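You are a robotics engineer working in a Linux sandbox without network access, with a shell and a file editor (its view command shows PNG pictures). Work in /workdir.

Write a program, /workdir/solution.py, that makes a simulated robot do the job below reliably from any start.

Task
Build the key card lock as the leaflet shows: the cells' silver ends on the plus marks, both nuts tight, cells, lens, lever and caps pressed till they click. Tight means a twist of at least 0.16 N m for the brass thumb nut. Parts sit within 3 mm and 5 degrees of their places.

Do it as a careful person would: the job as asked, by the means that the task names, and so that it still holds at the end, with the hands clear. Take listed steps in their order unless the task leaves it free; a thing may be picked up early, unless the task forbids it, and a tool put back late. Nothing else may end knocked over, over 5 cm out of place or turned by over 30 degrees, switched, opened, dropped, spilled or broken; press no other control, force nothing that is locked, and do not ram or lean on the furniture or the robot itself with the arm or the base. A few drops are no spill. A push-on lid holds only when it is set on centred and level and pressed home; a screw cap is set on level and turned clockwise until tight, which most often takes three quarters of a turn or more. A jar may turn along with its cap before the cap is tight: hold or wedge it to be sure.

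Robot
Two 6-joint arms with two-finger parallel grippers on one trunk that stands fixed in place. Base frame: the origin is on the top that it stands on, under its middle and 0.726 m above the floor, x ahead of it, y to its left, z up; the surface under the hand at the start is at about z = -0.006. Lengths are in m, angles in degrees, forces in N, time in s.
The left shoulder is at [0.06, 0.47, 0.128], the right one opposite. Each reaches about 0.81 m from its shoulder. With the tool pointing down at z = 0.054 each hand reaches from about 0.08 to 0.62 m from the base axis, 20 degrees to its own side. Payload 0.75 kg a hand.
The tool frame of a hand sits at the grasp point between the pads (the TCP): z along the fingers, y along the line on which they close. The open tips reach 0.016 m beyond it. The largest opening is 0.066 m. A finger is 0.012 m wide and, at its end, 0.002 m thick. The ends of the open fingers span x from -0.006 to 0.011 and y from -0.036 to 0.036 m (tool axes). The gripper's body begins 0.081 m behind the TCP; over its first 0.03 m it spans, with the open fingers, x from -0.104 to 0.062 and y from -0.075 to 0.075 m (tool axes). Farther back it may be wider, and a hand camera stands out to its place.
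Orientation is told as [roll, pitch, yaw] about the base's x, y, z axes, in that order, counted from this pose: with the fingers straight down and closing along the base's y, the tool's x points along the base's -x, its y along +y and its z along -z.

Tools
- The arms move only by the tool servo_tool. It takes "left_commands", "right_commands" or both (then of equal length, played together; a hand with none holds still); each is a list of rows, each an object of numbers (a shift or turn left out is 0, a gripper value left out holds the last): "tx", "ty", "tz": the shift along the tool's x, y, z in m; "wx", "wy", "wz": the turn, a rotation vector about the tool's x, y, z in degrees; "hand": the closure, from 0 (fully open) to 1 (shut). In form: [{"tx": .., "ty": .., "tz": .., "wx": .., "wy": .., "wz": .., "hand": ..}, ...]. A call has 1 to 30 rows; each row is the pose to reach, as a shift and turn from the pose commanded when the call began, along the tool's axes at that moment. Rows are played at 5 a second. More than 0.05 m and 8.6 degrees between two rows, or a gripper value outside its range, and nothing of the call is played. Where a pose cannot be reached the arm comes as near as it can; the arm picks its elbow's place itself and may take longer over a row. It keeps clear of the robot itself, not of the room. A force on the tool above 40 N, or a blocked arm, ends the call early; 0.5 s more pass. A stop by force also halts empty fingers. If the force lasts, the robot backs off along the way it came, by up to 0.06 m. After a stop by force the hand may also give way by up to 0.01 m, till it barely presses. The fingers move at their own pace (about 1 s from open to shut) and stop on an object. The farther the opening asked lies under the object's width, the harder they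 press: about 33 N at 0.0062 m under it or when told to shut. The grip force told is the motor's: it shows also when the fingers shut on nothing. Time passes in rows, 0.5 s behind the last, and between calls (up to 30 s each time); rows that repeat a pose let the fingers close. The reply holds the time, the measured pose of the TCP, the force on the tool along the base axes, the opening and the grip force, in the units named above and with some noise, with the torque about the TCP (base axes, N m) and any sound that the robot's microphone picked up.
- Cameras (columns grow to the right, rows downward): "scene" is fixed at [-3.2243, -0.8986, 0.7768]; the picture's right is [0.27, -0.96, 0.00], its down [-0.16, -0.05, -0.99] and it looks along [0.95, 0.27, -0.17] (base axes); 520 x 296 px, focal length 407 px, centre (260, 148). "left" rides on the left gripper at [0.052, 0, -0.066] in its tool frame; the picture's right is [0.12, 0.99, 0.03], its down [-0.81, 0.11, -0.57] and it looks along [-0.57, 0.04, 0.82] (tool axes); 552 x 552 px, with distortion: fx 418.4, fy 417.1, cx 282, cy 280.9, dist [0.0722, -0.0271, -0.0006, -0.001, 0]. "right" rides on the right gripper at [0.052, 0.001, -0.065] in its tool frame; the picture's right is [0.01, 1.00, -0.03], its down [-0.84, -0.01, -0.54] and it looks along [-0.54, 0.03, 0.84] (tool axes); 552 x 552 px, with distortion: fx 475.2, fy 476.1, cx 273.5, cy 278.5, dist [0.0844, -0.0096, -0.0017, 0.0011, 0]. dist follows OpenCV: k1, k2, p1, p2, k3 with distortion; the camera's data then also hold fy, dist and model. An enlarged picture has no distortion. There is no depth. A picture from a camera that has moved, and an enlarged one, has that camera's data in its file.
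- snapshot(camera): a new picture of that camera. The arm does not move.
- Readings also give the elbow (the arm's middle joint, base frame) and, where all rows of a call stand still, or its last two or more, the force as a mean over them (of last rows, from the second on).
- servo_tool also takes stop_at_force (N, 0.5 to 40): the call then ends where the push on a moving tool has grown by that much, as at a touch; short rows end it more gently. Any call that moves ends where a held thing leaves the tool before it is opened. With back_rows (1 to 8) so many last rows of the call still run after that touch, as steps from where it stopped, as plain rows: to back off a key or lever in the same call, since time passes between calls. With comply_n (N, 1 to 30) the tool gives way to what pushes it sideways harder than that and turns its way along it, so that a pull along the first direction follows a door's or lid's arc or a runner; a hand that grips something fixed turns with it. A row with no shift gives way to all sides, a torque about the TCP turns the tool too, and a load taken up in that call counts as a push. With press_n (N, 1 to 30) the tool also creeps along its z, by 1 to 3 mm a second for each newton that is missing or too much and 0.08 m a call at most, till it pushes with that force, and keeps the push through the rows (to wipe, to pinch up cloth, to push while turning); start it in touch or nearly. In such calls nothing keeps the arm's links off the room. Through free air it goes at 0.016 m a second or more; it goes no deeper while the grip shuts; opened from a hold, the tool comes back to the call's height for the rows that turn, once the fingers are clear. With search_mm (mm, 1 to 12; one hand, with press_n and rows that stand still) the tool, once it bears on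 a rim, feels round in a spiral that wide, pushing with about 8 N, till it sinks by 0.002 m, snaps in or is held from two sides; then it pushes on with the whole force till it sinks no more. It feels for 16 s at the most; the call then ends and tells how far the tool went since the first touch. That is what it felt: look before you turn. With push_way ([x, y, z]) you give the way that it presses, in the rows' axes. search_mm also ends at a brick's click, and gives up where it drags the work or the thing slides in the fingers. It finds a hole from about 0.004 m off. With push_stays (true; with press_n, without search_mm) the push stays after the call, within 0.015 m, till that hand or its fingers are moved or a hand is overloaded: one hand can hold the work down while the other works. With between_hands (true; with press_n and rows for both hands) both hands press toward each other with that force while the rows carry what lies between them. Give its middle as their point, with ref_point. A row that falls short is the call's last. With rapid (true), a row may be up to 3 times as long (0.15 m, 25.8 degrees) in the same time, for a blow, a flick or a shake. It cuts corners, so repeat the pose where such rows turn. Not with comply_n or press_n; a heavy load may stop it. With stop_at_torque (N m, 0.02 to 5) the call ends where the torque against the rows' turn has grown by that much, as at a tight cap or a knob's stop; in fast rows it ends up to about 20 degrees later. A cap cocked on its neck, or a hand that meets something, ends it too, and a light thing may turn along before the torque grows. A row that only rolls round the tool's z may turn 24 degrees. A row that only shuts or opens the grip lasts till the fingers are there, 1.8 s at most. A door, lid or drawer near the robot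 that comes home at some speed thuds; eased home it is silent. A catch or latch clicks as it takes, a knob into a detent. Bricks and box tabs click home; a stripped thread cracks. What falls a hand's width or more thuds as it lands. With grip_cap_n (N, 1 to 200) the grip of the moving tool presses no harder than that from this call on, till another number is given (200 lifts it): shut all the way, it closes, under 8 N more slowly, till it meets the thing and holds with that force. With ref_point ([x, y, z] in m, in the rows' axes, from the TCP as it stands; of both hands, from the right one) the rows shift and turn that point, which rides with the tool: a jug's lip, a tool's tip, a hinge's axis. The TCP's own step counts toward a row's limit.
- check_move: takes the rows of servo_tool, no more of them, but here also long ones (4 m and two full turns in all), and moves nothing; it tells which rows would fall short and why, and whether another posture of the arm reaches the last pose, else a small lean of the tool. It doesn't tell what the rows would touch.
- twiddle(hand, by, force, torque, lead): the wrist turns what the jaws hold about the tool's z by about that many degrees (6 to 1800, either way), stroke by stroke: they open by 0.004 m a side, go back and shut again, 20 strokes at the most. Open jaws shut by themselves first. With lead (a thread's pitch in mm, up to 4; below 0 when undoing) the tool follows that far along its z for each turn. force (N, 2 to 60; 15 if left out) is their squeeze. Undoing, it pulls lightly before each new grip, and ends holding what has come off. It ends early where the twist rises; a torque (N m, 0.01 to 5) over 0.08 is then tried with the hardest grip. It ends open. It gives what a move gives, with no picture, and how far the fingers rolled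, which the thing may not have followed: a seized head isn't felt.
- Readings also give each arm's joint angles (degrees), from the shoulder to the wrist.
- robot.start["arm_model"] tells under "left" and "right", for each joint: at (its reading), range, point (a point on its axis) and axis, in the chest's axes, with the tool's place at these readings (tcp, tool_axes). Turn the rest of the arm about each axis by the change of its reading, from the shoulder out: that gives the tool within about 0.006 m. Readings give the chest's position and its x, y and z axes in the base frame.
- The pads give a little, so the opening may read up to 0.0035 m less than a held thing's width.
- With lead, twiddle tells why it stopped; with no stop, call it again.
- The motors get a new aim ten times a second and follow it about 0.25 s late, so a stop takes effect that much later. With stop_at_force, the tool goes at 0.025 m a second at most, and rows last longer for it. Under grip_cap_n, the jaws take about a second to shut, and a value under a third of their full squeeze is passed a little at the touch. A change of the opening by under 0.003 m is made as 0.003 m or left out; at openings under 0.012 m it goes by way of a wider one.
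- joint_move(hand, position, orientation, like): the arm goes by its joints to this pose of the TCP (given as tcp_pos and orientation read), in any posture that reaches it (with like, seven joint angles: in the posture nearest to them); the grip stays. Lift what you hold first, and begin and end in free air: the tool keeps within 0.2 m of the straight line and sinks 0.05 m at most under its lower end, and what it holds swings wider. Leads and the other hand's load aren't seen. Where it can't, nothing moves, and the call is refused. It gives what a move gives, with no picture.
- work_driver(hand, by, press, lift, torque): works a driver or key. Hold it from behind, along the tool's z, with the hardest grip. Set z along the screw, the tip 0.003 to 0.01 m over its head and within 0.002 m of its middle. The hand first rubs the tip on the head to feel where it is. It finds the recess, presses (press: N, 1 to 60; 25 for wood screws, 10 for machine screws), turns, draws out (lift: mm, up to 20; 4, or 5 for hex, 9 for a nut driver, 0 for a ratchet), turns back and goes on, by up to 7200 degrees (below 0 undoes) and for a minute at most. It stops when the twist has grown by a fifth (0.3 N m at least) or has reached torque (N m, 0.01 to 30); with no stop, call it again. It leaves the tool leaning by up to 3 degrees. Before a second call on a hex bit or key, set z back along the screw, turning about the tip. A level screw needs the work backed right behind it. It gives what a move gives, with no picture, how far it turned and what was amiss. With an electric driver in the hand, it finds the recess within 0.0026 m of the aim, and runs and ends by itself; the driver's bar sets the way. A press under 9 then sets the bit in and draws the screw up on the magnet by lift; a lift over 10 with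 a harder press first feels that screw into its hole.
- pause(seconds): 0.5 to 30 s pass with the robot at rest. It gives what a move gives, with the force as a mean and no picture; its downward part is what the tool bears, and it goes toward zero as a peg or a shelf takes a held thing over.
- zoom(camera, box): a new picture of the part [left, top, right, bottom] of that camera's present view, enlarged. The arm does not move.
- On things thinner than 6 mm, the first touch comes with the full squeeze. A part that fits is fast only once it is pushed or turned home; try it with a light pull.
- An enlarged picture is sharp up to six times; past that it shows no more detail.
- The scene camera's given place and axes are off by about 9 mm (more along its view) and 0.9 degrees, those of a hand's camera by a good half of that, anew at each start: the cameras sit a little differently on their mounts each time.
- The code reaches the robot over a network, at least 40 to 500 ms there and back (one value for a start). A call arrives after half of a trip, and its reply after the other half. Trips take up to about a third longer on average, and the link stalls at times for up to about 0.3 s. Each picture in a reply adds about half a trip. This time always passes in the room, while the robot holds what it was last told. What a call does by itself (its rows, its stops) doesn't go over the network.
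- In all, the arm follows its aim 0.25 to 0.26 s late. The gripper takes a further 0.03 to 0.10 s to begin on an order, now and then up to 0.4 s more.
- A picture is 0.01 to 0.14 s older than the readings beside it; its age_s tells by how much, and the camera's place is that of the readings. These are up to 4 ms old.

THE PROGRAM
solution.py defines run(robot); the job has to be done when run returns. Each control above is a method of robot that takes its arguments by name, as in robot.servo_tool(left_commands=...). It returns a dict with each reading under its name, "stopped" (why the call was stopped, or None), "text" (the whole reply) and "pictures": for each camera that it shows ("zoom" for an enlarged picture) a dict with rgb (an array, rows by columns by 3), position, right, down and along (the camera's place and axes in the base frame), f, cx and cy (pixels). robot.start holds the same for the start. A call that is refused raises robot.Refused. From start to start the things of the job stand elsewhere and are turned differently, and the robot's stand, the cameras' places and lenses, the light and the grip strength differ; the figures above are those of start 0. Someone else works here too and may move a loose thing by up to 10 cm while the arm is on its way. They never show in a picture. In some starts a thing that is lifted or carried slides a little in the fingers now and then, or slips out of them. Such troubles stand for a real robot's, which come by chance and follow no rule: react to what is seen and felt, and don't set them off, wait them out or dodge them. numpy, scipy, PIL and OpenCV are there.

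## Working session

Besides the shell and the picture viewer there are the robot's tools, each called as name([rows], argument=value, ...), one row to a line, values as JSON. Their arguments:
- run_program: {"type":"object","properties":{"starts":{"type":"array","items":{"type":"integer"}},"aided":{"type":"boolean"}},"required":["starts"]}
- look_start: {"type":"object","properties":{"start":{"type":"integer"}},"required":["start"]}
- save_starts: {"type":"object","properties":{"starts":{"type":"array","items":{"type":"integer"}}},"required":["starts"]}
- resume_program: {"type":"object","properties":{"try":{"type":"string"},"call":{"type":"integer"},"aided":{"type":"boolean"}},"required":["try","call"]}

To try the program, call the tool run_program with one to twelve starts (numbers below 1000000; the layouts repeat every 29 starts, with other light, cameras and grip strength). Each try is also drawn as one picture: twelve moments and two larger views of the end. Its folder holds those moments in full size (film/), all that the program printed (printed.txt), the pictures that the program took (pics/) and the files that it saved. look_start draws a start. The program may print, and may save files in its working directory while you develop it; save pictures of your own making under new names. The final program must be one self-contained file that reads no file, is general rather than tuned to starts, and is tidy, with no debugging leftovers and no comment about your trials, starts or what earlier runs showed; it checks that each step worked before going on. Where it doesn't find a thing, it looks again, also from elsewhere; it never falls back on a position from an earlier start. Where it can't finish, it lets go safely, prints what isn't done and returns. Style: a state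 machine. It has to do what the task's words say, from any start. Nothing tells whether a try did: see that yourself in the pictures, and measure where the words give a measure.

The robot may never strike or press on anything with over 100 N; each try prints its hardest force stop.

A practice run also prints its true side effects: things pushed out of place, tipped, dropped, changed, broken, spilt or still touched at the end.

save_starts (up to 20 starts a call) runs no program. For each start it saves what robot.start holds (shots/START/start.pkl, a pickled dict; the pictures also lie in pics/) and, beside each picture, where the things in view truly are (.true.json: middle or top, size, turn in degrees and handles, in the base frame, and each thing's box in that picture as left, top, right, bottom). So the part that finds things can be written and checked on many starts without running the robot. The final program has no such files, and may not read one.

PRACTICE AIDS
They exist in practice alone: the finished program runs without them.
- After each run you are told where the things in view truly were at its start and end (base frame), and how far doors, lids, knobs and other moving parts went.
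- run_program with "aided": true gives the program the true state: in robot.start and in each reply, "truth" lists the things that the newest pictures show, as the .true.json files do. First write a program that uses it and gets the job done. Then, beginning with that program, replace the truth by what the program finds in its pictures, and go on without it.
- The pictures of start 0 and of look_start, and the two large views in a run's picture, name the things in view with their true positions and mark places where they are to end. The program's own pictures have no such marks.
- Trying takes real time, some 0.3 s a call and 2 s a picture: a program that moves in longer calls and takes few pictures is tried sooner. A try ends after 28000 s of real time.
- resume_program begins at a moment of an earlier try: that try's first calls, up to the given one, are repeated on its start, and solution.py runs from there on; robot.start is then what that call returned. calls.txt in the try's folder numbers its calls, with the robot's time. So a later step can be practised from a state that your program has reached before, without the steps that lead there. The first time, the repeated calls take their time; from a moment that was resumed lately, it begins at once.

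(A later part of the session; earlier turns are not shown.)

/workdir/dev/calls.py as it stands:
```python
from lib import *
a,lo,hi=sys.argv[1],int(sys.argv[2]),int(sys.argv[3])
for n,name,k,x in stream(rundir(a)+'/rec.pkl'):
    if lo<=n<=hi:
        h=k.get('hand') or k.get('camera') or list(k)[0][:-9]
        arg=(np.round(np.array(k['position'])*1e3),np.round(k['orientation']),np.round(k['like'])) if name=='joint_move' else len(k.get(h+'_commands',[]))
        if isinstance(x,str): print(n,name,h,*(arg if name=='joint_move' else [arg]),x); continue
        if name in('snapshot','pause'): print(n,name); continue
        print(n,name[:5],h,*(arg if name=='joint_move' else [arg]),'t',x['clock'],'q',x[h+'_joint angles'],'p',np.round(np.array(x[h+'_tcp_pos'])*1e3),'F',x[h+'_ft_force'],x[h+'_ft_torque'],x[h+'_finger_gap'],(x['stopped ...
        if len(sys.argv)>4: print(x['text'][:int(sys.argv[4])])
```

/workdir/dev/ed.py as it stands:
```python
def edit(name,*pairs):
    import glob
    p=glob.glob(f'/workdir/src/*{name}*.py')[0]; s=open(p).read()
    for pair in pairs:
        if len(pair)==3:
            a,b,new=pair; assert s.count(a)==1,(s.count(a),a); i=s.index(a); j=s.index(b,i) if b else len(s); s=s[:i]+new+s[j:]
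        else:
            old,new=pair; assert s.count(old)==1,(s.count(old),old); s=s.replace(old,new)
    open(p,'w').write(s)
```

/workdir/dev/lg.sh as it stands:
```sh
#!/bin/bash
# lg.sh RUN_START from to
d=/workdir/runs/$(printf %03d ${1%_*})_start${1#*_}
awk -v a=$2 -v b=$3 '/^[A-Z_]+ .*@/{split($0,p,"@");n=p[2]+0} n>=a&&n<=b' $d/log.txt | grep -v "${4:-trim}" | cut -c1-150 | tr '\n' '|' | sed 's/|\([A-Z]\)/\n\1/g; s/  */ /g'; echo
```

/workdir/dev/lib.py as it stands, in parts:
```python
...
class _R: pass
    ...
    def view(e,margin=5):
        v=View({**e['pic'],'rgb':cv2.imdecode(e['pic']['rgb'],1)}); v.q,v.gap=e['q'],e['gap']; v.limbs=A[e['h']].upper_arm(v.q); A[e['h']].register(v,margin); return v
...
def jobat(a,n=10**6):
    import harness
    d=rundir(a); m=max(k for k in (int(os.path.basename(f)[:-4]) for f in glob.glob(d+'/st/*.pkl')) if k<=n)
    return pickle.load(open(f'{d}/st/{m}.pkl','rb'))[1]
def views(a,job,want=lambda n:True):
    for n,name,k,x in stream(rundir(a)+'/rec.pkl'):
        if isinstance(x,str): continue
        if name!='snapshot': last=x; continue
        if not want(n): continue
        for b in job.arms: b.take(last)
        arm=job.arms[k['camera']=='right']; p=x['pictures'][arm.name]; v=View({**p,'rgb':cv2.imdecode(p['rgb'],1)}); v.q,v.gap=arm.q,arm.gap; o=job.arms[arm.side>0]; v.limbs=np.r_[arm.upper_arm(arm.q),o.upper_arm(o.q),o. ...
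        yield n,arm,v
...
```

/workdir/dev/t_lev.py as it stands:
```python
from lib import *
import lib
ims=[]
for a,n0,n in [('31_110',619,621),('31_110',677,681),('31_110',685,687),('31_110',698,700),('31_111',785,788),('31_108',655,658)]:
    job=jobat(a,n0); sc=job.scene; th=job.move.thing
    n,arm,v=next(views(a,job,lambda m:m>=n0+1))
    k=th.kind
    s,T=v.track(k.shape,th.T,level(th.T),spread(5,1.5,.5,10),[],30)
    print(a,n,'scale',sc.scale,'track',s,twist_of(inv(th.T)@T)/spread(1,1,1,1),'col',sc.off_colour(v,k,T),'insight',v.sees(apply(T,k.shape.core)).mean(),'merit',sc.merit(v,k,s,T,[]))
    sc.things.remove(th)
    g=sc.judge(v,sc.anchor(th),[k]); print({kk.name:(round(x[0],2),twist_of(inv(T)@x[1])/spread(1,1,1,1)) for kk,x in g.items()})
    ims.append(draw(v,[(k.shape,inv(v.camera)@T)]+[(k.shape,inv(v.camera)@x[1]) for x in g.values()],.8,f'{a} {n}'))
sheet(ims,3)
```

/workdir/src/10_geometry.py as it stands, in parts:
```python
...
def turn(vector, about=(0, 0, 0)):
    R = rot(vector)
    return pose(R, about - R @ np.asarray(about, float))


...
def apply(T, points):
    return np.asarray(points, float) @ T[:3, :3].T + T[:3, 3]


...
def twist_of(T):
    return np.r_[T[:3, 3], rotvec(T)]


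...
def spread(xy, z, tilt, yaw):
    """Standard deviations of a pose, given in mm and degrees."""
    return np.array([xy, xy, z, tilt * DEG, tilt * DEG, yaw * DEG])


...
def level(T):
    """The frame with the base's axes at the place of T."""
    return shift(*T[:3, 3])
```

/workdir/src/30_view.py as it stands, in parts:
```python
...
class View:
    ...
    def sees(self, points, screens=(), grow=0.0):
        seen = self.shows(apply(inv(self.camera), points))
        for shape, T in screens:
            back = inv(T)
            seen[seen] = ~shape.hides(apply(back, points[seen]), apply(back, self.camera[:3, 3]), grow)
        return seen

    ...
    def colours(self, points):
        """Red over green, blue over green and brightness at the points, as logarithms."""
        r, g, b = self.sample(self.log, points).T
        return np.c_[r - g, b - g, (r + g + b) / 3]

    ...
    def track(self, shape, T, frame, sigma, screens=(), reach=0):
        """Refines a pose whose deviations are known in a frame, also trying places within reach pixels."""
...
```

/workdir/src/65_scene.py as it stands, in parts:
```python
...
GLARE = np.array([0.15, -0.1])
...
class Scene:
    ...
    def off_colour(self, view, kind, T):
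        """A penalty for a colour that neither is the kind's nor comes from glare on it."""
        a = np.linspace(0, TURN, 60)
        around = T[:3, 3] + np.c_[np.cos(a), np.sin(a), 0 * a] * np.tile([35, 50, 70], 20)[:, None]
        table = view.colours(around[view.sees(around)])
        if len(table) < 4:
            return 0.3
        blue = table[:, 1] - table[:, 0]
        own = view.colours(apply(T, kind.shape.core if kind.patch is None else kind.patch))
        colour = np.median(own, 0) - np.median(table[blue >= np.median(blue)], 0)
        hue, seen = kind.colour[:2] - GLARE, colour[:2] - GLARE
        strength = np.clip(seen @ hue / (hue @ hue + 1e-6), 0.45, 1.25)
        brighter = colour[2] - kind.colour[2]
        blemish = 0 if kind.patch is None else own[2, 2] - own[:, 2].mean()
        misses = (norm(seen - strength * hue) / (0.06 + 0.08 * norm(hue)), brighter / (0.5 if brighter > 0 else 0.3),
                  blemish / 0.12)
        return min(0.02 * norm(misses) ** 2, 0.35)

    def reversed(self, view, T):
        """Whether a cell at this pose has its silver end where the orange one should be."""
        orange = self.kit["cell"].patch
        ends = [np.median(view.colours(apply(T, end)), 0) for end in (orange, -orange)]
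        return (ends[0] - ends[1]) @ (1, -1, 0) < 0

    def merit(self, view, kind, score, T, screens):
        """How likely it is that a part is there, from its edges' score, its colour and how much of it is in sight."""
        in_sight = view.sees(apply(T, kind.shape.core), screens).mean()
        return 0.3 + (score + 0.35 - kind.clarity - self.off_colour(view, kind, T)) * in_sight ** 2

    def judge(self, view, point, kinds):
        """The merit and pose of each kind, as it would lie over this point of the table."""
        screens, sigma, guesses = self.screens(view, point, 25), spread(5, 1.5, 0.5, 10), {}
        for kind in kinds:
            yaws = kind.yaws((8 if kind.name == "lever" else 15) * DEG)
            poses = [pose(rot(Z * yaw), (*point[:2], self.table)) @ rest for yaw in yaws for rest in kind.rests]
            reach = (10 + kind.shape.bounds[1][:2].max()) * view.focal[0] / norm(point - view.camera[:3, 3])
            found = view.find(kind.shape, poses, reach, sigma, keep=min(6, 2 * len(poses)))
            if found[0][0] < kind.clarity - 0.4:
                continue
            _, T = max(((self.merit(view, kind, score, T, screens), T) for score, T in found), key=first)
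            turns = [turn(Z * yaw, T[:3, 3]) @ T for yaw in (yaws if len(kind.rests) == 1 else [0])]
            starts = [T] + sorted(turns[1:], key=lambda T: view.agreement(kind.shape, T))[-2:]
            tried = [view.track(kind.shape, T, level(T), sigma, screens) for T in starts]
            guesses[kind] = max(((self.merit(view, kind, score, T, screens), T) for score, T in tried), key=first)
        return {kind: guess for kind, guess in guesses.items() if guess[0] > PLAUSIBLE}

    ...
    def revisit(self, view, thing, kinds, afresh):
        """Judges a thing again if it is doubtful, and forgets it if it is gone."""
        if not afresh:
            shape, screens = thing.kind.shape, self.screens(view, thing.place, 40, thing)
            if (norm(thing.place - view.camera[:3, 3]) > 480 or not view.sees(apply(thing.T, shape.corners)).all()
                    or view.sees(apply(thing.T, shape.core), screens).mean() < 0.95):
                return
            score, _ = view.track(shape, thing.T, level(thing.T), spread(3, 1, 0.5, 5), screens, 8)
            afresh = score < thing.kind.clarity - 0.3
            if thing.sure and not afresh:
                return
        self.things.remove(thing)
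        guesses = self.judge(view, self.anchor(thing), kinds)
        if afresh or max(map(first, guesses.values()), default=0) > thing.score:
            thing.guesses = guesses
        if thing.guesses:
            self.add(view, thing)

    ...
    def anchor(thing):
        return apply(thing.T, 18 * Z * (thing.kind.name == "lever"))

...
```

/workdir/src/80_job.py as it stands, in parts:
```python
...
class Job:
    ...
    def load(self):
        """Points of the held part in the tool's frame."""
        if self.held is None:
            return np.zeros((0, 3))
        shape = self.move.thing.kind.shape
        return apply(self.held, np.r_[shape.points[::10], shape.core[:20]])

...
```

View /workdir/view/a.png

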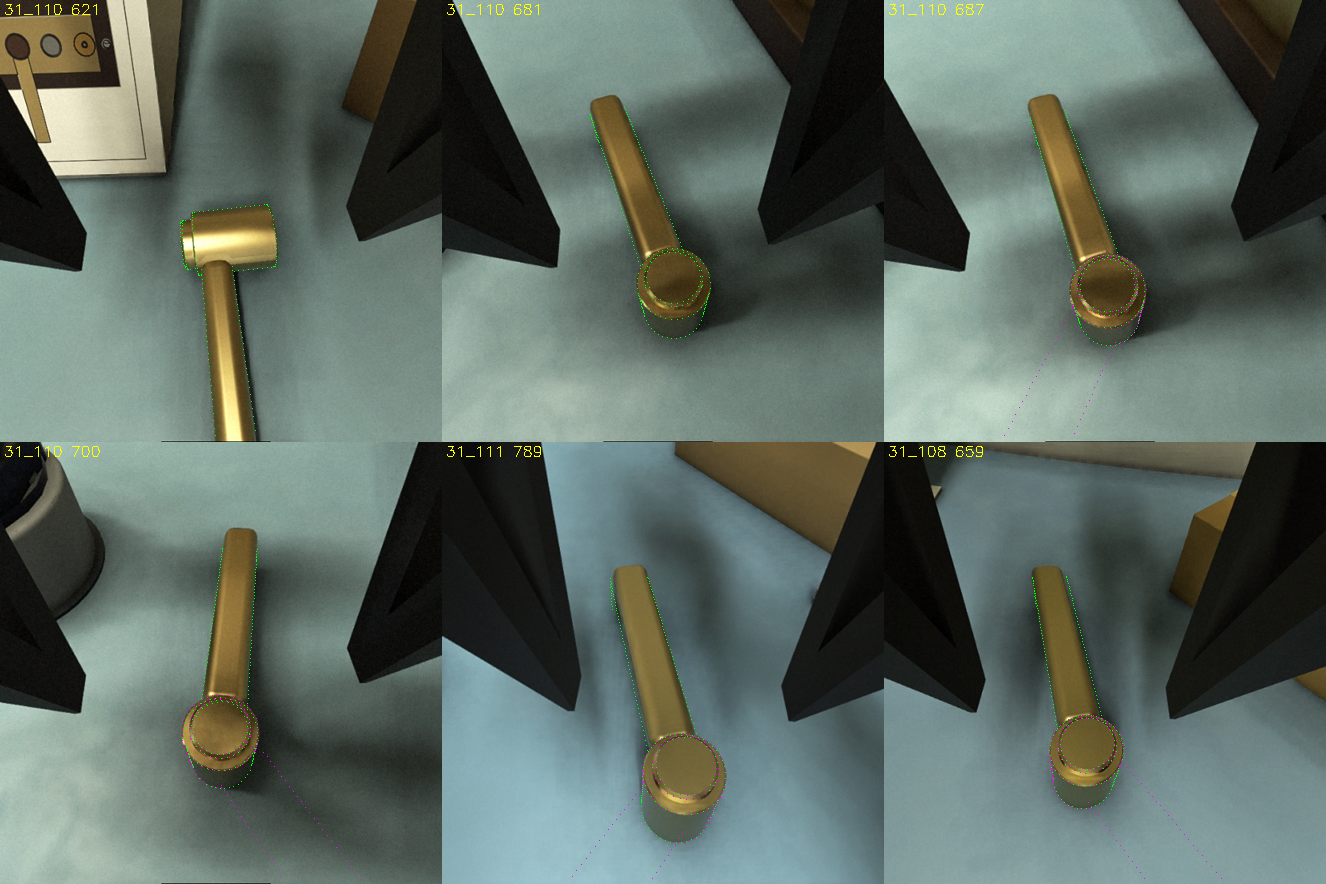

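```bash
cd /workdir/dev; cat > e.py <<'E'
from ed import *
edit('65_scene',
('''    def judge(self, view, point, kinds):
        """The merit and pose of each kind, as it would lie over this point of the table."""''',
'''    def judge(self, view, point, kinds, earlier=()):
        """The merit and pose of each kind, as it would lie over this point of the table or as guessed earlier."""'''),
('''            if found[0][0] < kind.clarity - 0.4:
                continue
''','''            if kind in earlier:
                found.append(view.track(kind.shape, earlier[kind][1], level(earlier[kind][1]), sigma, screens, 30))
            if max(map(first, found)) < kind.clarity - 0.4:
                continue
'''),
("(yaws if len(kind.rests) == 1 else [0])","(yaws if T[2, 2] > 0.9 else [0])"),
("self.judge(view, self.anchor(thing), kinds)","self.judge(view, self.anchor(thing), kinds, thing.guesses)"))
E
python e.py; python t_lev.py | grep -v scale; ./lg.sh 31_112 100 150 | cut -c1-420
```

```text
{}
{}
{'lever': (np.float64(0.42), array([  0.21,   0.34,   3.09,  -0.51,   1.17, 135.82]))}
{'lever': (np.float64(0.42), array([   0.01,    0.46,    4.43,   -0.31,   -1.35, -139.28]))}
{'lever': (np.float64(0.44), array([  0.09,   0.05,   0.35,  -0.21,   0.11, 157.14]))}
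{'lever': (np.float64(0.46), array([   0.  ,    0.12,   -0.04,   -0.07,    0.31, -169.26]))}
CARRY cell @103 t=161| route 0 0.86| off 0.71 5.49| # 105| held 0.70 12.00 [0.28 0.12 1.22 -0.02 -2.23 0.39]| located 0.66 0.66 [-0.46 -0.13 -0.47] [0. 0.04 0.03]
LINE_UP cell @105 t=164| # 107| held 0.63 12.00 [0.14 0.06 0.61 -0.02 0.34 0.04]| located 0.71 0.71 [-0.02 -0.06 -0.38] [0.01 0.01 0.01]
PUSH cell @111 t=174| push 2.00 [0.22 0.37 6.28] [3.56 -0.05 -0.1 ] [-1.3 4.3 -1.2] 12.00| push 2.00 [0.09 -0.37 2.26] [-0.23 -0.05 -0.05] [2.3 -4.5 2. ] 12.00| push 2.00 [-0.25 -0.39 0.69] [-0.43 -0.03 -0.1 ] [0. -2.3 4.8] 12.00| push 2.00 [-0.19 -0.33 0.66] [-0.27 0.01 -0.1 ] [-0.7 1.7 2.3] 12.00| SOUND heard: snap| push 4.67 [-0.42 -0.1 -0.58] [-0.18 -0.23 -0.06] [0.5 -4.4 4. ] 12.00
CHECK cell @118 t=186| route 0 7| off 0.88 6.25| # 121| route 0 4.44| off 0.25 4.51| # 123| located 0.66 0.66 [0.15 -0.3 -0.58] [-0. 0.04 0.03]| measured 0.70 [-0.54 0.09 0.72 0. 0.17 0.32]| located 0.67 0.67 [0.71 -0.78 0.19] [0.01 0. -0.01]| measured 0.56 [-0.46 0.09 0.81 0. -0.59 0.9 ]| sits cell 0.70 [-0.49 0.14 0.77] [0. 0.17 0.32] True
CHOOSE cell @123 t=192| plan cell left cost 3 (0,3) gaps 27,20 from [390. 140.] to seat lean 0
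INSPECT cell @123 t=192| route 1 7| off 0.64 2.36| off 0.28 4.94| # 126| seen cell 0.66 [-1.04 -2.17 -3.85 0.03 -0.06 179.23]
SETBACK the cell needs another grip
RECOVER cell @126 t=196
CHOOSE cell @127 t=199| plan cell right cost 9 (8,1) gaps 22,20 from [ 181. -366.] to seat lean 15
INSPECT cell @127 t=199| route 0 7| off 0.64 3.79| route 0 4.00| off 0.51 1.33| # 130| seen cell 0.67 [-2.88 1.59 -0.45 0.98 -21.97 -178.63]
SETBACK the cell needs another grip
RECOVER cell @130 t=204
CHOOSE cell @131 t=208| plan cell right cost 9 (8,1) gaps 22,20 from [ 180. -369.] to seat lean 15
INSPECT cell @131 t=208| route 0 3.98| off 1.00 1.63| # 133| seen cell 0.58 [-1.75 -0.21 0.16 -0.81 -22.2 178.4 ]
SETBACK the cell needs another grip
RECOVER cell @133 t=212
CHOOSE cell @134 t=218| plan cell right cost 8 (7,1) gaps 22,20 from [ 179. -368.] to seat lean 15
INSPECT cell @134 t=218| route 0 2.62| off 1.72 2.39| # 136| seen cell 0.67 [-1.43 -0.23 -0.27 0.75 -22.3 -178.4 ]
SETBACK the cell needs another grip
RECOVER cell @136 t=222
CHOOSE cell @137 t=226| plan cell right cost 10 (8,1) gaps 22,20 from [ 180. -369.] to seat lean 15
INSPECT cell @137 t=226| route 0 3.94| off 0.95 1.70| # 139| seen cell 0.57 [-1.34 -0.03 0.58 -0.74 -22.33 178.55]
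SETBACK the cell needs another grip
RECOVER cell @139 t=230
CHOOSE cell @140 t=235| plan cell right cost 10 (7,1) gaps 22,20 from [ 179. -368.] to seat lean 15
INSPECT cell @140 t=235| route 0 2.74| off 1.32 1.22| # 142| seen cell 0.67 [-1.39 -0.14 -0.12 0.84 -22.17 -178.44]
SETBACK the cell needs another grip
RECOVER cell @142 t=239
CHOOSE cell @143 t=243| plan cell right cost 8 (7,1) gaps 22,20 from [ 180. -369.] to seat lean 15
INSPECT cell @143 t=243| route 0 3.94| off 0.72 1.35| # 145| seen cell 0.58 [-1.45 -0.25 0. -0.87 -22.13 178.58]
SETBACK the cell needs another grip
RECOVER cell @145 t=248
CHOOSE cell @146 t=252| plan cell right cost 8 (7,1) gaps 22,20 from [ 179. -368.] to seat lean 15
INSPECT cell @146 t=252| route 0 2.70| off 1.27 1.35| # 148| seen cell 0.66 [-1.43 -0.09 -0.43 0.82 -22.21 -178.61]
SETBACK the cell needs another grip
RECOVER cell @148 t=257
CHOOSE cell @149 t=261| plan cell right cost 9 (8,1) gaps 22,20 from [ 180. -369.] to seat lean 15
INSPECT cell @149 t=261| route 0 3.96| off 1.07 1.20| # 151| seen cell 0.57 [-1.32 0.11 0.22 -0.87 -22.13 178.5 ]
SETBACK the cell needs another grip|
```

```bash
cd /workdir/dev; python show.py 31_112 126 130 133 z=0.8 c=3
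```

```text
(no output)
```

View /workdir/view/a.png

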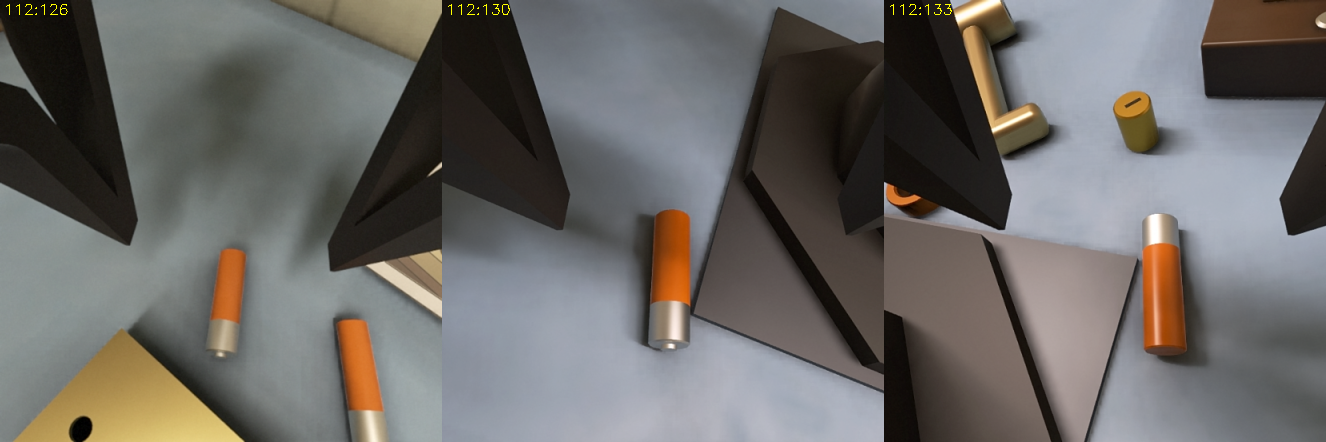

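```bash
cd /workdir/dev; grep -n "def cell_shape" -A6 ../src/45_parts.py; cat > t_lev.py <<'E'
from lib import *
import lib
ims=[]
for a,n0 in [('31_112',123),('31_112',127),('31_112',131)]:
    job=jobat(a,n0); sc=job.scene; th=job.move.thing
    n,arm,v=next(views(a,job,lambda m:m>=n0+1))
    k=th.kind
    for T0 in (th.T,th.T@turn(Z*np.pi)):
      s,T=v.track(k.shape,T0,level(th.T),spread(5,1.5,.5,10),[],30)
      print(a,n,'track %.2f'%s,twist_of(inv(th.T)@T)/spread(1,1,1,1),'col %.2f'%sc.off_colour(v,k,T),'merit %.2f'%sc.merit(v,k,s,T,[]),sc.reversed(v,T),v.colours(apply(T,k.patch)).mean(0))
    sc.things.remove(th)
    g=sc.judge(v,sc.anchor(th),[k]); print({kk.name:(round(x[0],2),twist_of(inv(T)@x[1])/spread(1,1,1,1),sc.reversed(v,x[1])) for kk,x in g.items()})
E
python t_lev.py
```

```text
15:def cell_shape():
16-    s = Shape().tube(6.95, -25.1, 23.9, at=ALONG_X).circle(6.95, 11, ALONG_X)
17-    return s.tube(2.4, 23.9, 25.2, at=ALONG_X, edges="ts")
18-
19-
20-def hub_shape():
21-    s = Shape().tube(12.4, 0.5, 17.8).box(-24.1, -12.1, -2.6, 2.6, 0.2, 5.4)
31_112 126 track 0.54 [-0.26 -2.16 -2.85  0.    0.17 -0.82] col 0.14 merit 0.53 True [ 0.09 -0.18  5.2 ]
31_112 126 track 0.59 [ -1.35  -2.15  -2.93   0.23  -0.   179.22] col 0.08 merit 0.64 False [ 0.68 -0.8   4.62]
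{'cell': (np.float64(0.66), array([-0.31,  0.02, -0.92, -0.  ,  0.13,  0.01]), np.False_)}
31_112 130 track 0.69 [-1.59  1.61  0.16 -0.   -0.33  0.06] col 0.30 merit 0.51 False [ 0.77 -0.94  4.25]
31_112 130 track 0.64 [  -2.9     1.68   -0.12    0.5    -0.   -179.98] col 0.12 merit 0.65 True [ 0.12 -0.13  5.19]
{'cell': (np.float64(0.67), array([-0.03,  0.03,  0.1 ,  0.  ,  0.3 , -0.09]), np.True_)}
31_112 133 track 0.63 [-0.71 -0.22 -0.1   0.   -0.04 -0.23] col 0.26 merit 0.51 True [ 0.35 -0.43  5.14]
31_112 133 track 0.81 [ -1.82  -0.2    0.03  -0.12  -0.   179.78] col 0.35 merit 0.59 False [ 0.79 -1.02  4.28]
{'cell': (np.float64(0.58), array([-0.07, -0.03,  0.19,  0.  ,  0.47,  0.07]), np.False_)}
```

```bash
cd /workdir/dev; ls ../runs | tail -40 | tr '\n' ' '; cat > col2.py <<'E'
from lib import *
import harness
out=[]
for d in sorted(glob.glob('/workdir/runs/0*_start*')):
    r=int(d.split('/')[-1][:3]); 
    if r not in map(int,sys.argv[1:]): continue
    a=f"{r}_{d.split('start')[-1]}"
    picks={}
    for f in glob.glob(d+'/st/*.pkl'):
        try: st,job=pickle.load(open(f,'rb'))
        except Exception: continue
        if st.name=='PICK' and not job.move.thing.perched: picks[int(os.path.basename(f)[:-4])]=(job.move.thing.kind.name,job.move.thing.T)
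    if not picks: continue
    job=jobat(a); sc=job.scene
    for n,arm,v in views(a,job,lambda m:m in picks):
        name,T=picks[n]; kind=sc.kit[name]
        aa=np.linspace(0,TURN,60); around=T[:3,3]+np.c_[np.cos(aa),np.sin(aa),0*aa]*np.tile([35,50,70],20)[:,None]
        table=v.colours(around[v.sees(around)]); blue=table[:,1]-table[:,0]; own=v.colours(apply(T,kind.shape.core if kind.patch is None else kind.patch))
        tb=np.median(table[blue>=np.median(blue)],0)
        out.append((a,n,name,np.median(own,0)-tb,tb,sc.off_colour(v,kind,T)))
pickle.dump(out,open('/workdir/view/col2.pkl','wb'))
for name in dict.fromkeys(o[2] for o in out):
    C=np.array([o[3] for o in out if o[2]==name]); P=np.array([o[5] for o in out if o[2]==name])
    print(f'{name:13s}',len(C),sc.kit[name].colour,'med',np.median(C,0),'lo',C.min(0),'hi',C.max(0),'pen',np.percentile(P,[50,90,100]))
E
python col2.py 29 30 31
```

```text
016_start34 016_start35 017_start0 018_start0 019_start0 020_start23 021_start100 021_start101 021_start102 021_start103 022_start23 023_start100 023_start101 023_start102 023_start103 023_start104 023_start105 024_start103 025_start103 026_start103 027_start103 028_start0 028_start1 028_start2 028_start3 028_start4 028_start5 029_start104 029_start105 030_start100 031_start105 031_start106 031_start107 031_start108 031_start109 031_start110 031_start111 031_start112 032_start0 032_start1 cell          32 (0.73, -0.51, -0.23) med [ 0.84 -0.64 -0.44] lo [ 0.39 -1.01 -0.85] hi [ 0.98 -0.2   0.19] pen [0.02 0.1  0.25]
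hub           7 (0.38, -0.71, -0.28) med [ 0.37 -0.74 -0.57] lo [ 0.26 -0.88 -0.73] hi [ 0.42 -0.62 -0.3 ] pen [0.02 0.05 0.05]
motor         10 (0.16, -0.13, 0.4) med [ 0.17 -0.16  0.23] lo [ 0.15 -0.24  0.  ] hi [ 0.19 -0.1   0.5 ] pen [0.01 0.04 0.06]
board         7 (-0.46, -0.55, -0.57) med [-0.45 -0.46 -0.66] lo [-0.6  -0.64 -0.83] hi [-0.25 -0.41 -0.29] pen [0.01 0.03 0.03]
spring ring   9 (-0.16, 0.32, -0.3) med [-0.17  0.35 -0.3 ] lo [-0.25  0.19 -0.6 ] hi [-0.05  0.43 -0.14] pen [0.   0.01 0.02]
coil          7 (0.69, -0.44, -0.58) med [ 0.69 -0.62 -0.6 ] lo [ 0.66 -0.76 -0.96] hi [ 0.78 -0.38 -0.17] pen [0.05 0.09 0.12]
key cylinder  8 (0.31, -0.65, -0.23) med [ 0.36 -0.66 -0.41] lo [ 0.19 -0.86 -0.98] hi [ 0.4  -0.57  0.06] pen [0.02 0.08 0.14]
spindle       7 (0.16, -0.12, 0.0) med [ 0.32 -0.31 -0.65] lo [ 0.28 -0.41 -1.01] hi [ 0.34 -0.18 -0.07] pen [0.35 0.35 0.35]
cover         9 (0.35, -0.55, -0.15) med [ 0.24 -0.43  0.19] lo [ 0.18 -0.54 -0.22] hi [ 0.29 -0.33  0.39] pen [0.01 0.03 0.05]
nut           14 (0.4, -0.73, -0.22) med [ 0.39 -0.72 -0.52] lo [ 0.19 -0.91 -0.91] hi [ 0.43 -0.55  0.43] pen [0.04 0.08 0.11]
lever         16 (0.3, -0.5, -0.1) med [ 0.27 -0.5  -0.2 ] lo [ 0.17 -0.56 -0.56] hi [ 0.31 -0.32  0.41] pen [0.02 0.04 0.05]
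keyhole cap   4 (0.16, -0.11, 0.09) med [ 0.14 -0.11 -0.24] lo [ 0.13 -0.15 -0.51] hi [ 0.16 -0.1   0.35] pen [0.03 0.09 0.1 ]
lens          4 (0.18, -0.12, -1.2) med [ 0.14 -0.09 -1.2 ] lo [ 0.11 -0.13 -1.32] hi [ 0.17 -0.05 -0.55] pen [0.01 0.05 0.06]
lever cap     5 (0.47, -0.24, -0.56) med [ 0.42 -0.22 -0.59] lo [ 0.36 -0.31 -0.81] hi [ 0.49 -0.14 -0.39] pen [0.01 0.02 0.02]
```

```bash
cd /workdir/dev; cat > e.py <<'E'
from ed import *
edit('65_scene',
('''        if len(table) < 4:
            return 0.3
''','''        if len(table) < 4 or kind.name == "cell" and self.reversed(view, T):
            return 0.4
'''),
("0.45, 1.25)","0.45, 1.4)"),
("(0.06 + 0.08 * norm(hue))","(0.06 + 0.08 * norm(hue) + 0.06 * (hue @ hue))"))
edit('55_kit',("(0.73, -0.51, -0.23)","(0.8, -0.6, -0.35)"),("(0.69, -0.44, -0.58)","(0.69, -0.52, -0.58)"),("(0.38, -0.71, -0.28)","(0.38, -0.72, -0.42)"),("(0.4, -0.73, -0.22)","(0.4, -0.73, -0.37)"),("(0.31, -0.65, -0.23)","(0.33, -0.65, -0.33)"),("(0.16, -0.11, 0.09)","(0.15, -0.11, -0.05)"),("(0.16, -0.13, 0.4)","(0.16, -0.14, 0.3)"))
E
python e.py; python t_lev.py; ./lg.sh 31_109 690 800 | cut -c1-330 | head -40
```

```text
31_112 126 track 0.54 [-0.26 -2.16 -2.85  0.    0.17 -0.82] col 0.40 merit 0.27 True [ 0.09 -0.18  5.2 ]
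31_112 126 track 0.59 [ -1.35  -2.15  -2.93   0.23  -0.   179.22] col 0.05 merit 0.67 False [ 0.68 -0.8   4.62]
{'cell': (np.float64(0.69), array([-0.31,  0.02, -0.92, -0.  ,  0.13,  0.01]), np.False_)}
31_112 130 track 0.69 [-1.59  1.61  0.16 -0.   -0.33  0.06] col 0.19 merit 0.62 False [ 0.77 -0.94  4.25]
31_112 130 track 0.64 [  -2.9     1.68   -0.12    0.5    -0.   -179.98] col 0.40 merit 0.37 True [ 0.12 -0.13  5.19]
{'cell': (np.float64(0.63), array([ -1.37,   0.11,   0.4 ,   0.46,  -0.01, 179.94]), np.False_)}
31_112 133 track 0.63 [-0.71 -0.22 -0.1   0.   -0.04 -0.23] col 0.40 merit 0.36 True [ 0.35 -0.43  5.14]
31_112 133 track 0.81 [ -1.82  -0.2    0.03  -0.12  -0.   179.78] col 0.28 merit 0.66 False [ 0.79 -1.02  4.28]
{'cell': (np.float64(0.65), array([-0.07, -0.03,  0.19,  0.  ,  0.47,  0.07]), np.False_)}
PICK lever @693 t=1197
SETBACK the right arm stopped: out of reach
RECOVER lever @695 t=1202
CHOOSE lever @696 t=1204| plan lever right cost 109 (70,22) gaps 35,40 from [ 45. -579.] to [ 130. -100.] lean 36
INSPECT lever @696 t=1204| route 2 1.36| off 1.16 2.23| off 1.01 2.06| off 0.60 1.52| # 701| seen lever 0.42 [-0.1 0.1 -0.02 0.28 -0.62 0.32]
PICK lever @701 t=1213
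SETBACK the right arm stopped: out of reach
RECOVER lever @703 t=1218
CHOOSE lever @704 t=1219| plan lever right cost 141 (93,11) gaps 40,40 from [ 45. -579.] to [150. 81.] lean 37
INSPECT lever @704 t=1219| route 1 2.62| off 1.21 2.71| off 0.85 1.49| # 708| seen lever 0.56 [0.25 -0.25 0.01 -0.26 0.64 -0.25]
PICK lever @708 t=1228
SETBACK the right arm stopped: out of reach
RECOVER lever @710 t=1233
CHOOSE lever @711 t=1234| plan lever right cost 133 (94,22) gaps 35,40 from [ 45. -579.] to [ 130. -100.] lean 36
INSPECT lever @711 t=1234| route 2 1.35| off 0.65 2.43| off 0.82 2.94| off 0.92 2.16| # 716
SETBACK the lever is not where it was
RECOVER lever @716 t=1244
CHOOSE lever @717 t=1247| plan lever none
SEARCH lever @717 t=1247| route 0 7| off 0.43 3.58| off 0.58 2.01| # 721
CHOOSE lever @721 t=1252| plan lever none
SEARCH lever @721 t=1252| route 0 2.86| off 0.51 1.66| route 1 3.87| off 0.80 2.03| off 0.36 1.90| # 726
CHOOSE lever @726 t=1259| plan lever right cost 134 (98,22) gaps 35,40 from [ 45. -579.] to [ 130. -100.] lean 37
INSPECT lever @726 t=1259| route 2 7| off 0.99 2.56| off 0.94 3.79| off 0.52 1.97| # 730
SETBACK the lever is not where it was
RECOVER lever @730 t=1270
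CHOOSE lever @731 t=1272| plan lever none
SEARCH lever @731 t=1272| route 0 7| off 0.79 1.95| # 733
CHOOSE lever @733 t=1274| plan lever none
SEARCH lever @733 t=1274| route 0 2.69| off 0.20 3.06| # 735
CHOOSE lever @735 t=1278| plan lever right cost 133 (97,22) gaps 35,40 from [ 45. -579.] to [ 130. -100.] lean 37
INSPECT lever @735 t=1278| route 2 7| off 1.10 2.16| off 0.50 2.40| off 0.60 1.97| # 739| seen lever 0.42 [2.24 0.02 -0.59 0.1 -0.16 0.05]
PICK lever @739 t=1289
SETBACK the right arm stopped: out of reach
RECOVER lever @741 t=1293
CHOOSE lever @742 t=1295| plan lever none
SEARCH lever @742 t=1295| route 1 4.33| off 0.38 1.73| off 0.98 2.47| # 746
CHOOSE lever @746 t=1301| plan lever none
SEARCH lever @746 t=1301| route 0 7| off 1.05 1.88| # 748
CHOOSE lever @748 t=1306| plan lever none
SEARCH lever @748 t=1306| route 0 7| off 0.75 2.79| off 0.54 3.09| # 751
```

```bash
cd /workdir/dev; cat > e.py <<'E'
from ed import *
edit('65_scene',("colour[:2] - GLARE\n        strength","np.maximum(colour[:2], -0.8) - GLARE\n        strength"),
("(0.06 + 0.08 * norm(hue) + 0.06 * (hue @ hue))","(0.06 + 0.1 * norm(hue))"),("0.45, 1.4)","0.45, 1.3)"))
E
python e.py; grep -n "GLARE" ../src/65_scene.py; python t_lev.py | grep False; python show.py 31_109 701 708 721 726 733 746 z=0.8 c=3; python calls.py 31_109 693 710 600 | grep -i -B1 -A2 "reach" | cut -c1-700 | head -20
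```

```text
3:GLARE = np.array([0.15, -0.1])
116:        hue, seen = kind.colour[:2] - GLARE, np.maximum(colour[:2], -0.8) - GLARE
31_112 126 track 0.59 [ -1.35  -2.15  -2.93   0.23  -0.   179.22] col 0.07 merit 0.65 False [ 0.68 -0.8   4.62]
{'cell': (np.float64(0.67), array([-0.31,  0.02, -0.92, -0.  ,  0.13,  0.01]), np.False_)}
31_112 130 track 0.69 [-1.59  1.61  0.16 -0.   -0.33  0.06] col 0.11 merit 0.71 False [ 0.77 -0.94  4.25]
{'cell': (np.float64(0.72), array([ -1.37,   0.11,   0.4 ,   0.46,  -0.01, 179.94]), np.False_)}
31_112 133 track 0.81 [ -1.82  -0.2    0.03  -0.12  -0.   179.78] col 0.15 merit 0.79 False [ 0.79 -1.02  4.28]
{'cell': (np.float64(0.79), array([-0.07, -0.03,  0.19,  0.  ,  0.47,  0.07]), np.False_)}
```

View /workdir/view/a.png

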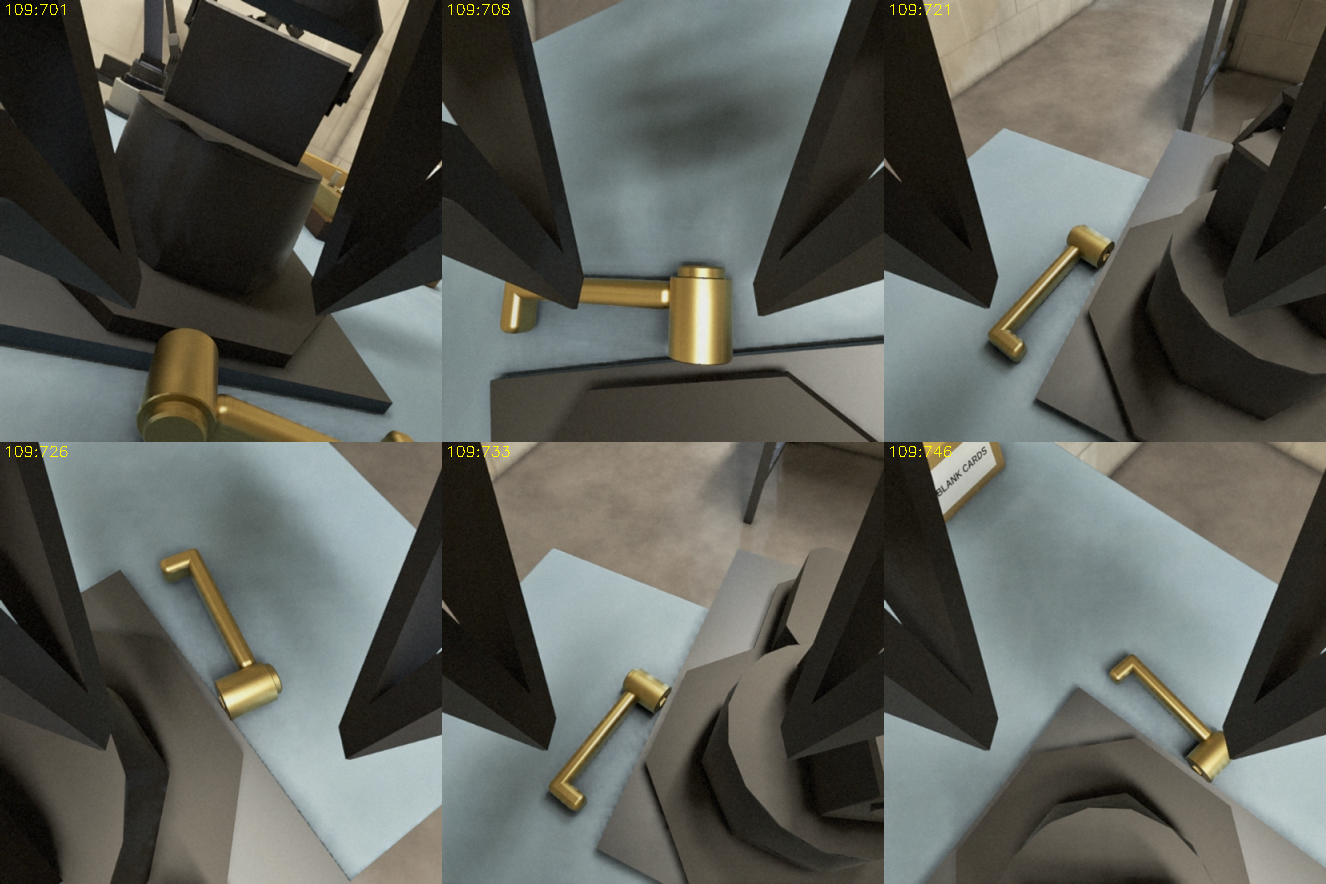

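```bash
cd /workdir/dev; cat body3.py | head -40; cat t_plan.py; cat t_all.sh
```

```text
from body1 import *
TT=np.array([shift(*-a.shoulder*(1,1,0))@T for a,T,q in B]); low=TT[:,2,3]<125; TT=TT[low]
def dist(F,H):
    P=np.einsum('nij,kj->nki',TT[:,:3,:3],H[:,:3])+TT[:,None,:3,3]
    return norm(P[:,:,None]-F[:,:3],axis=3)-F[:,3]-H[:,3,None]
F0=np.array([[*(45*rot(Z*a*DEG)@X+45*Z),72] for a in(-115,-25,35,110)])
H=hand_balls(66)
s=least_squares(lambda x:np.r_[dist(x.reshape(-1,4),H).min((1,2)),(x-F0.ravel())*.02],F0.ravel(),loss='soft_l1',max_nfev=25); F=s.x.reshape(-1,4); print(F.round(),np.percentile(s.fun,[0,1,5,25,50,75,95,99,100]))
H0=np.array([(3,y*s,z,r) for s in(-1,1) for y,z,r in((37,3,14),(42,-20,20),(45,-50,28))]+[(0,-45,-95,42),(0,45,-95,42),(50,0,-85,30),(-95,0,-130,42),(0,0,-160,50),(0,0,-205,50)],float)
x0=np.r_[F.ravel(),H0.ravel()]
f=lambda x:np.r_[dist(x[:16].reshape(-1,4),x[16:].reshape(-1,4)).min((1,2)),(x-x0)*.05]
s=least_squares(f,x0,loss='soft_l1',max_nfev=80); F,H=s.x[:16].reshape(-1,4),s.x[16:].reshape(-1,4); D=dist(F,H)
print(np.c_[F,np.bincount(D.min(1).argmin(1),minlength=4)].round(1)); print(np.c_[H,np.bincount(D.min(2).argmin(1),minlength=len(H))].round(1)); print(np.percentile(s.fun[:len(TT)],[0,1,5,25,50,75,95,99,100]))
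from lib import *
for st in sys.argv[1:]:
    sc,A=pickle.load(open(f'/tmp/scene{st}.pkl','rb')); arms=list(A.values()); out=[]
    old=sc.things; sc.kit=make_kit(sc.scale); sc.seats=make_seats(sc.kit,sc.scale,[0]*4)
    for t in old: t.guesses={sc.kit[k.name]:g for k,g in t.guesses.items()}; t.kind=sc.kit[t.kind.name]
    sc.things=[t for t in old if t.score>.485 or not t.kind.scattered]; t0=time.process_time()
    for seat in sc.seats:
        for hop in range(3):
            t=time.process_time()
            m=min((plan_move(sc,arms,th,seat,14+30*hop) for th in sc.named(seat.kind.name)[:1]),key=price,default=Move())
            out.append(f"{seat.kind.name[:6]}:{m.arm.name[0] if m.arm else '-'}{m.cost:.0f}"+(f'({time.process_time()-t:.0f}s)' if time.process_time()-t>1 else '')+('' if m.seat else '>'))
            if not m.arm: break
            if m.seat: sc.things.remove(m.thing); break
            m.thing.T=m.target.T
        seat.found=seat.T
    print(st,*out,'%.0fs'%(time.process_time()-t0))
(python t_scan.py ../runs/013_start{0,1,3,4,7,12} > /tmp/a.txt &  python t_scan.py ../runs/013_start{15,18,23,34,35} > /tmp/b.txt; wait); cat /tmp/a.txt /tmp/b.txt
```

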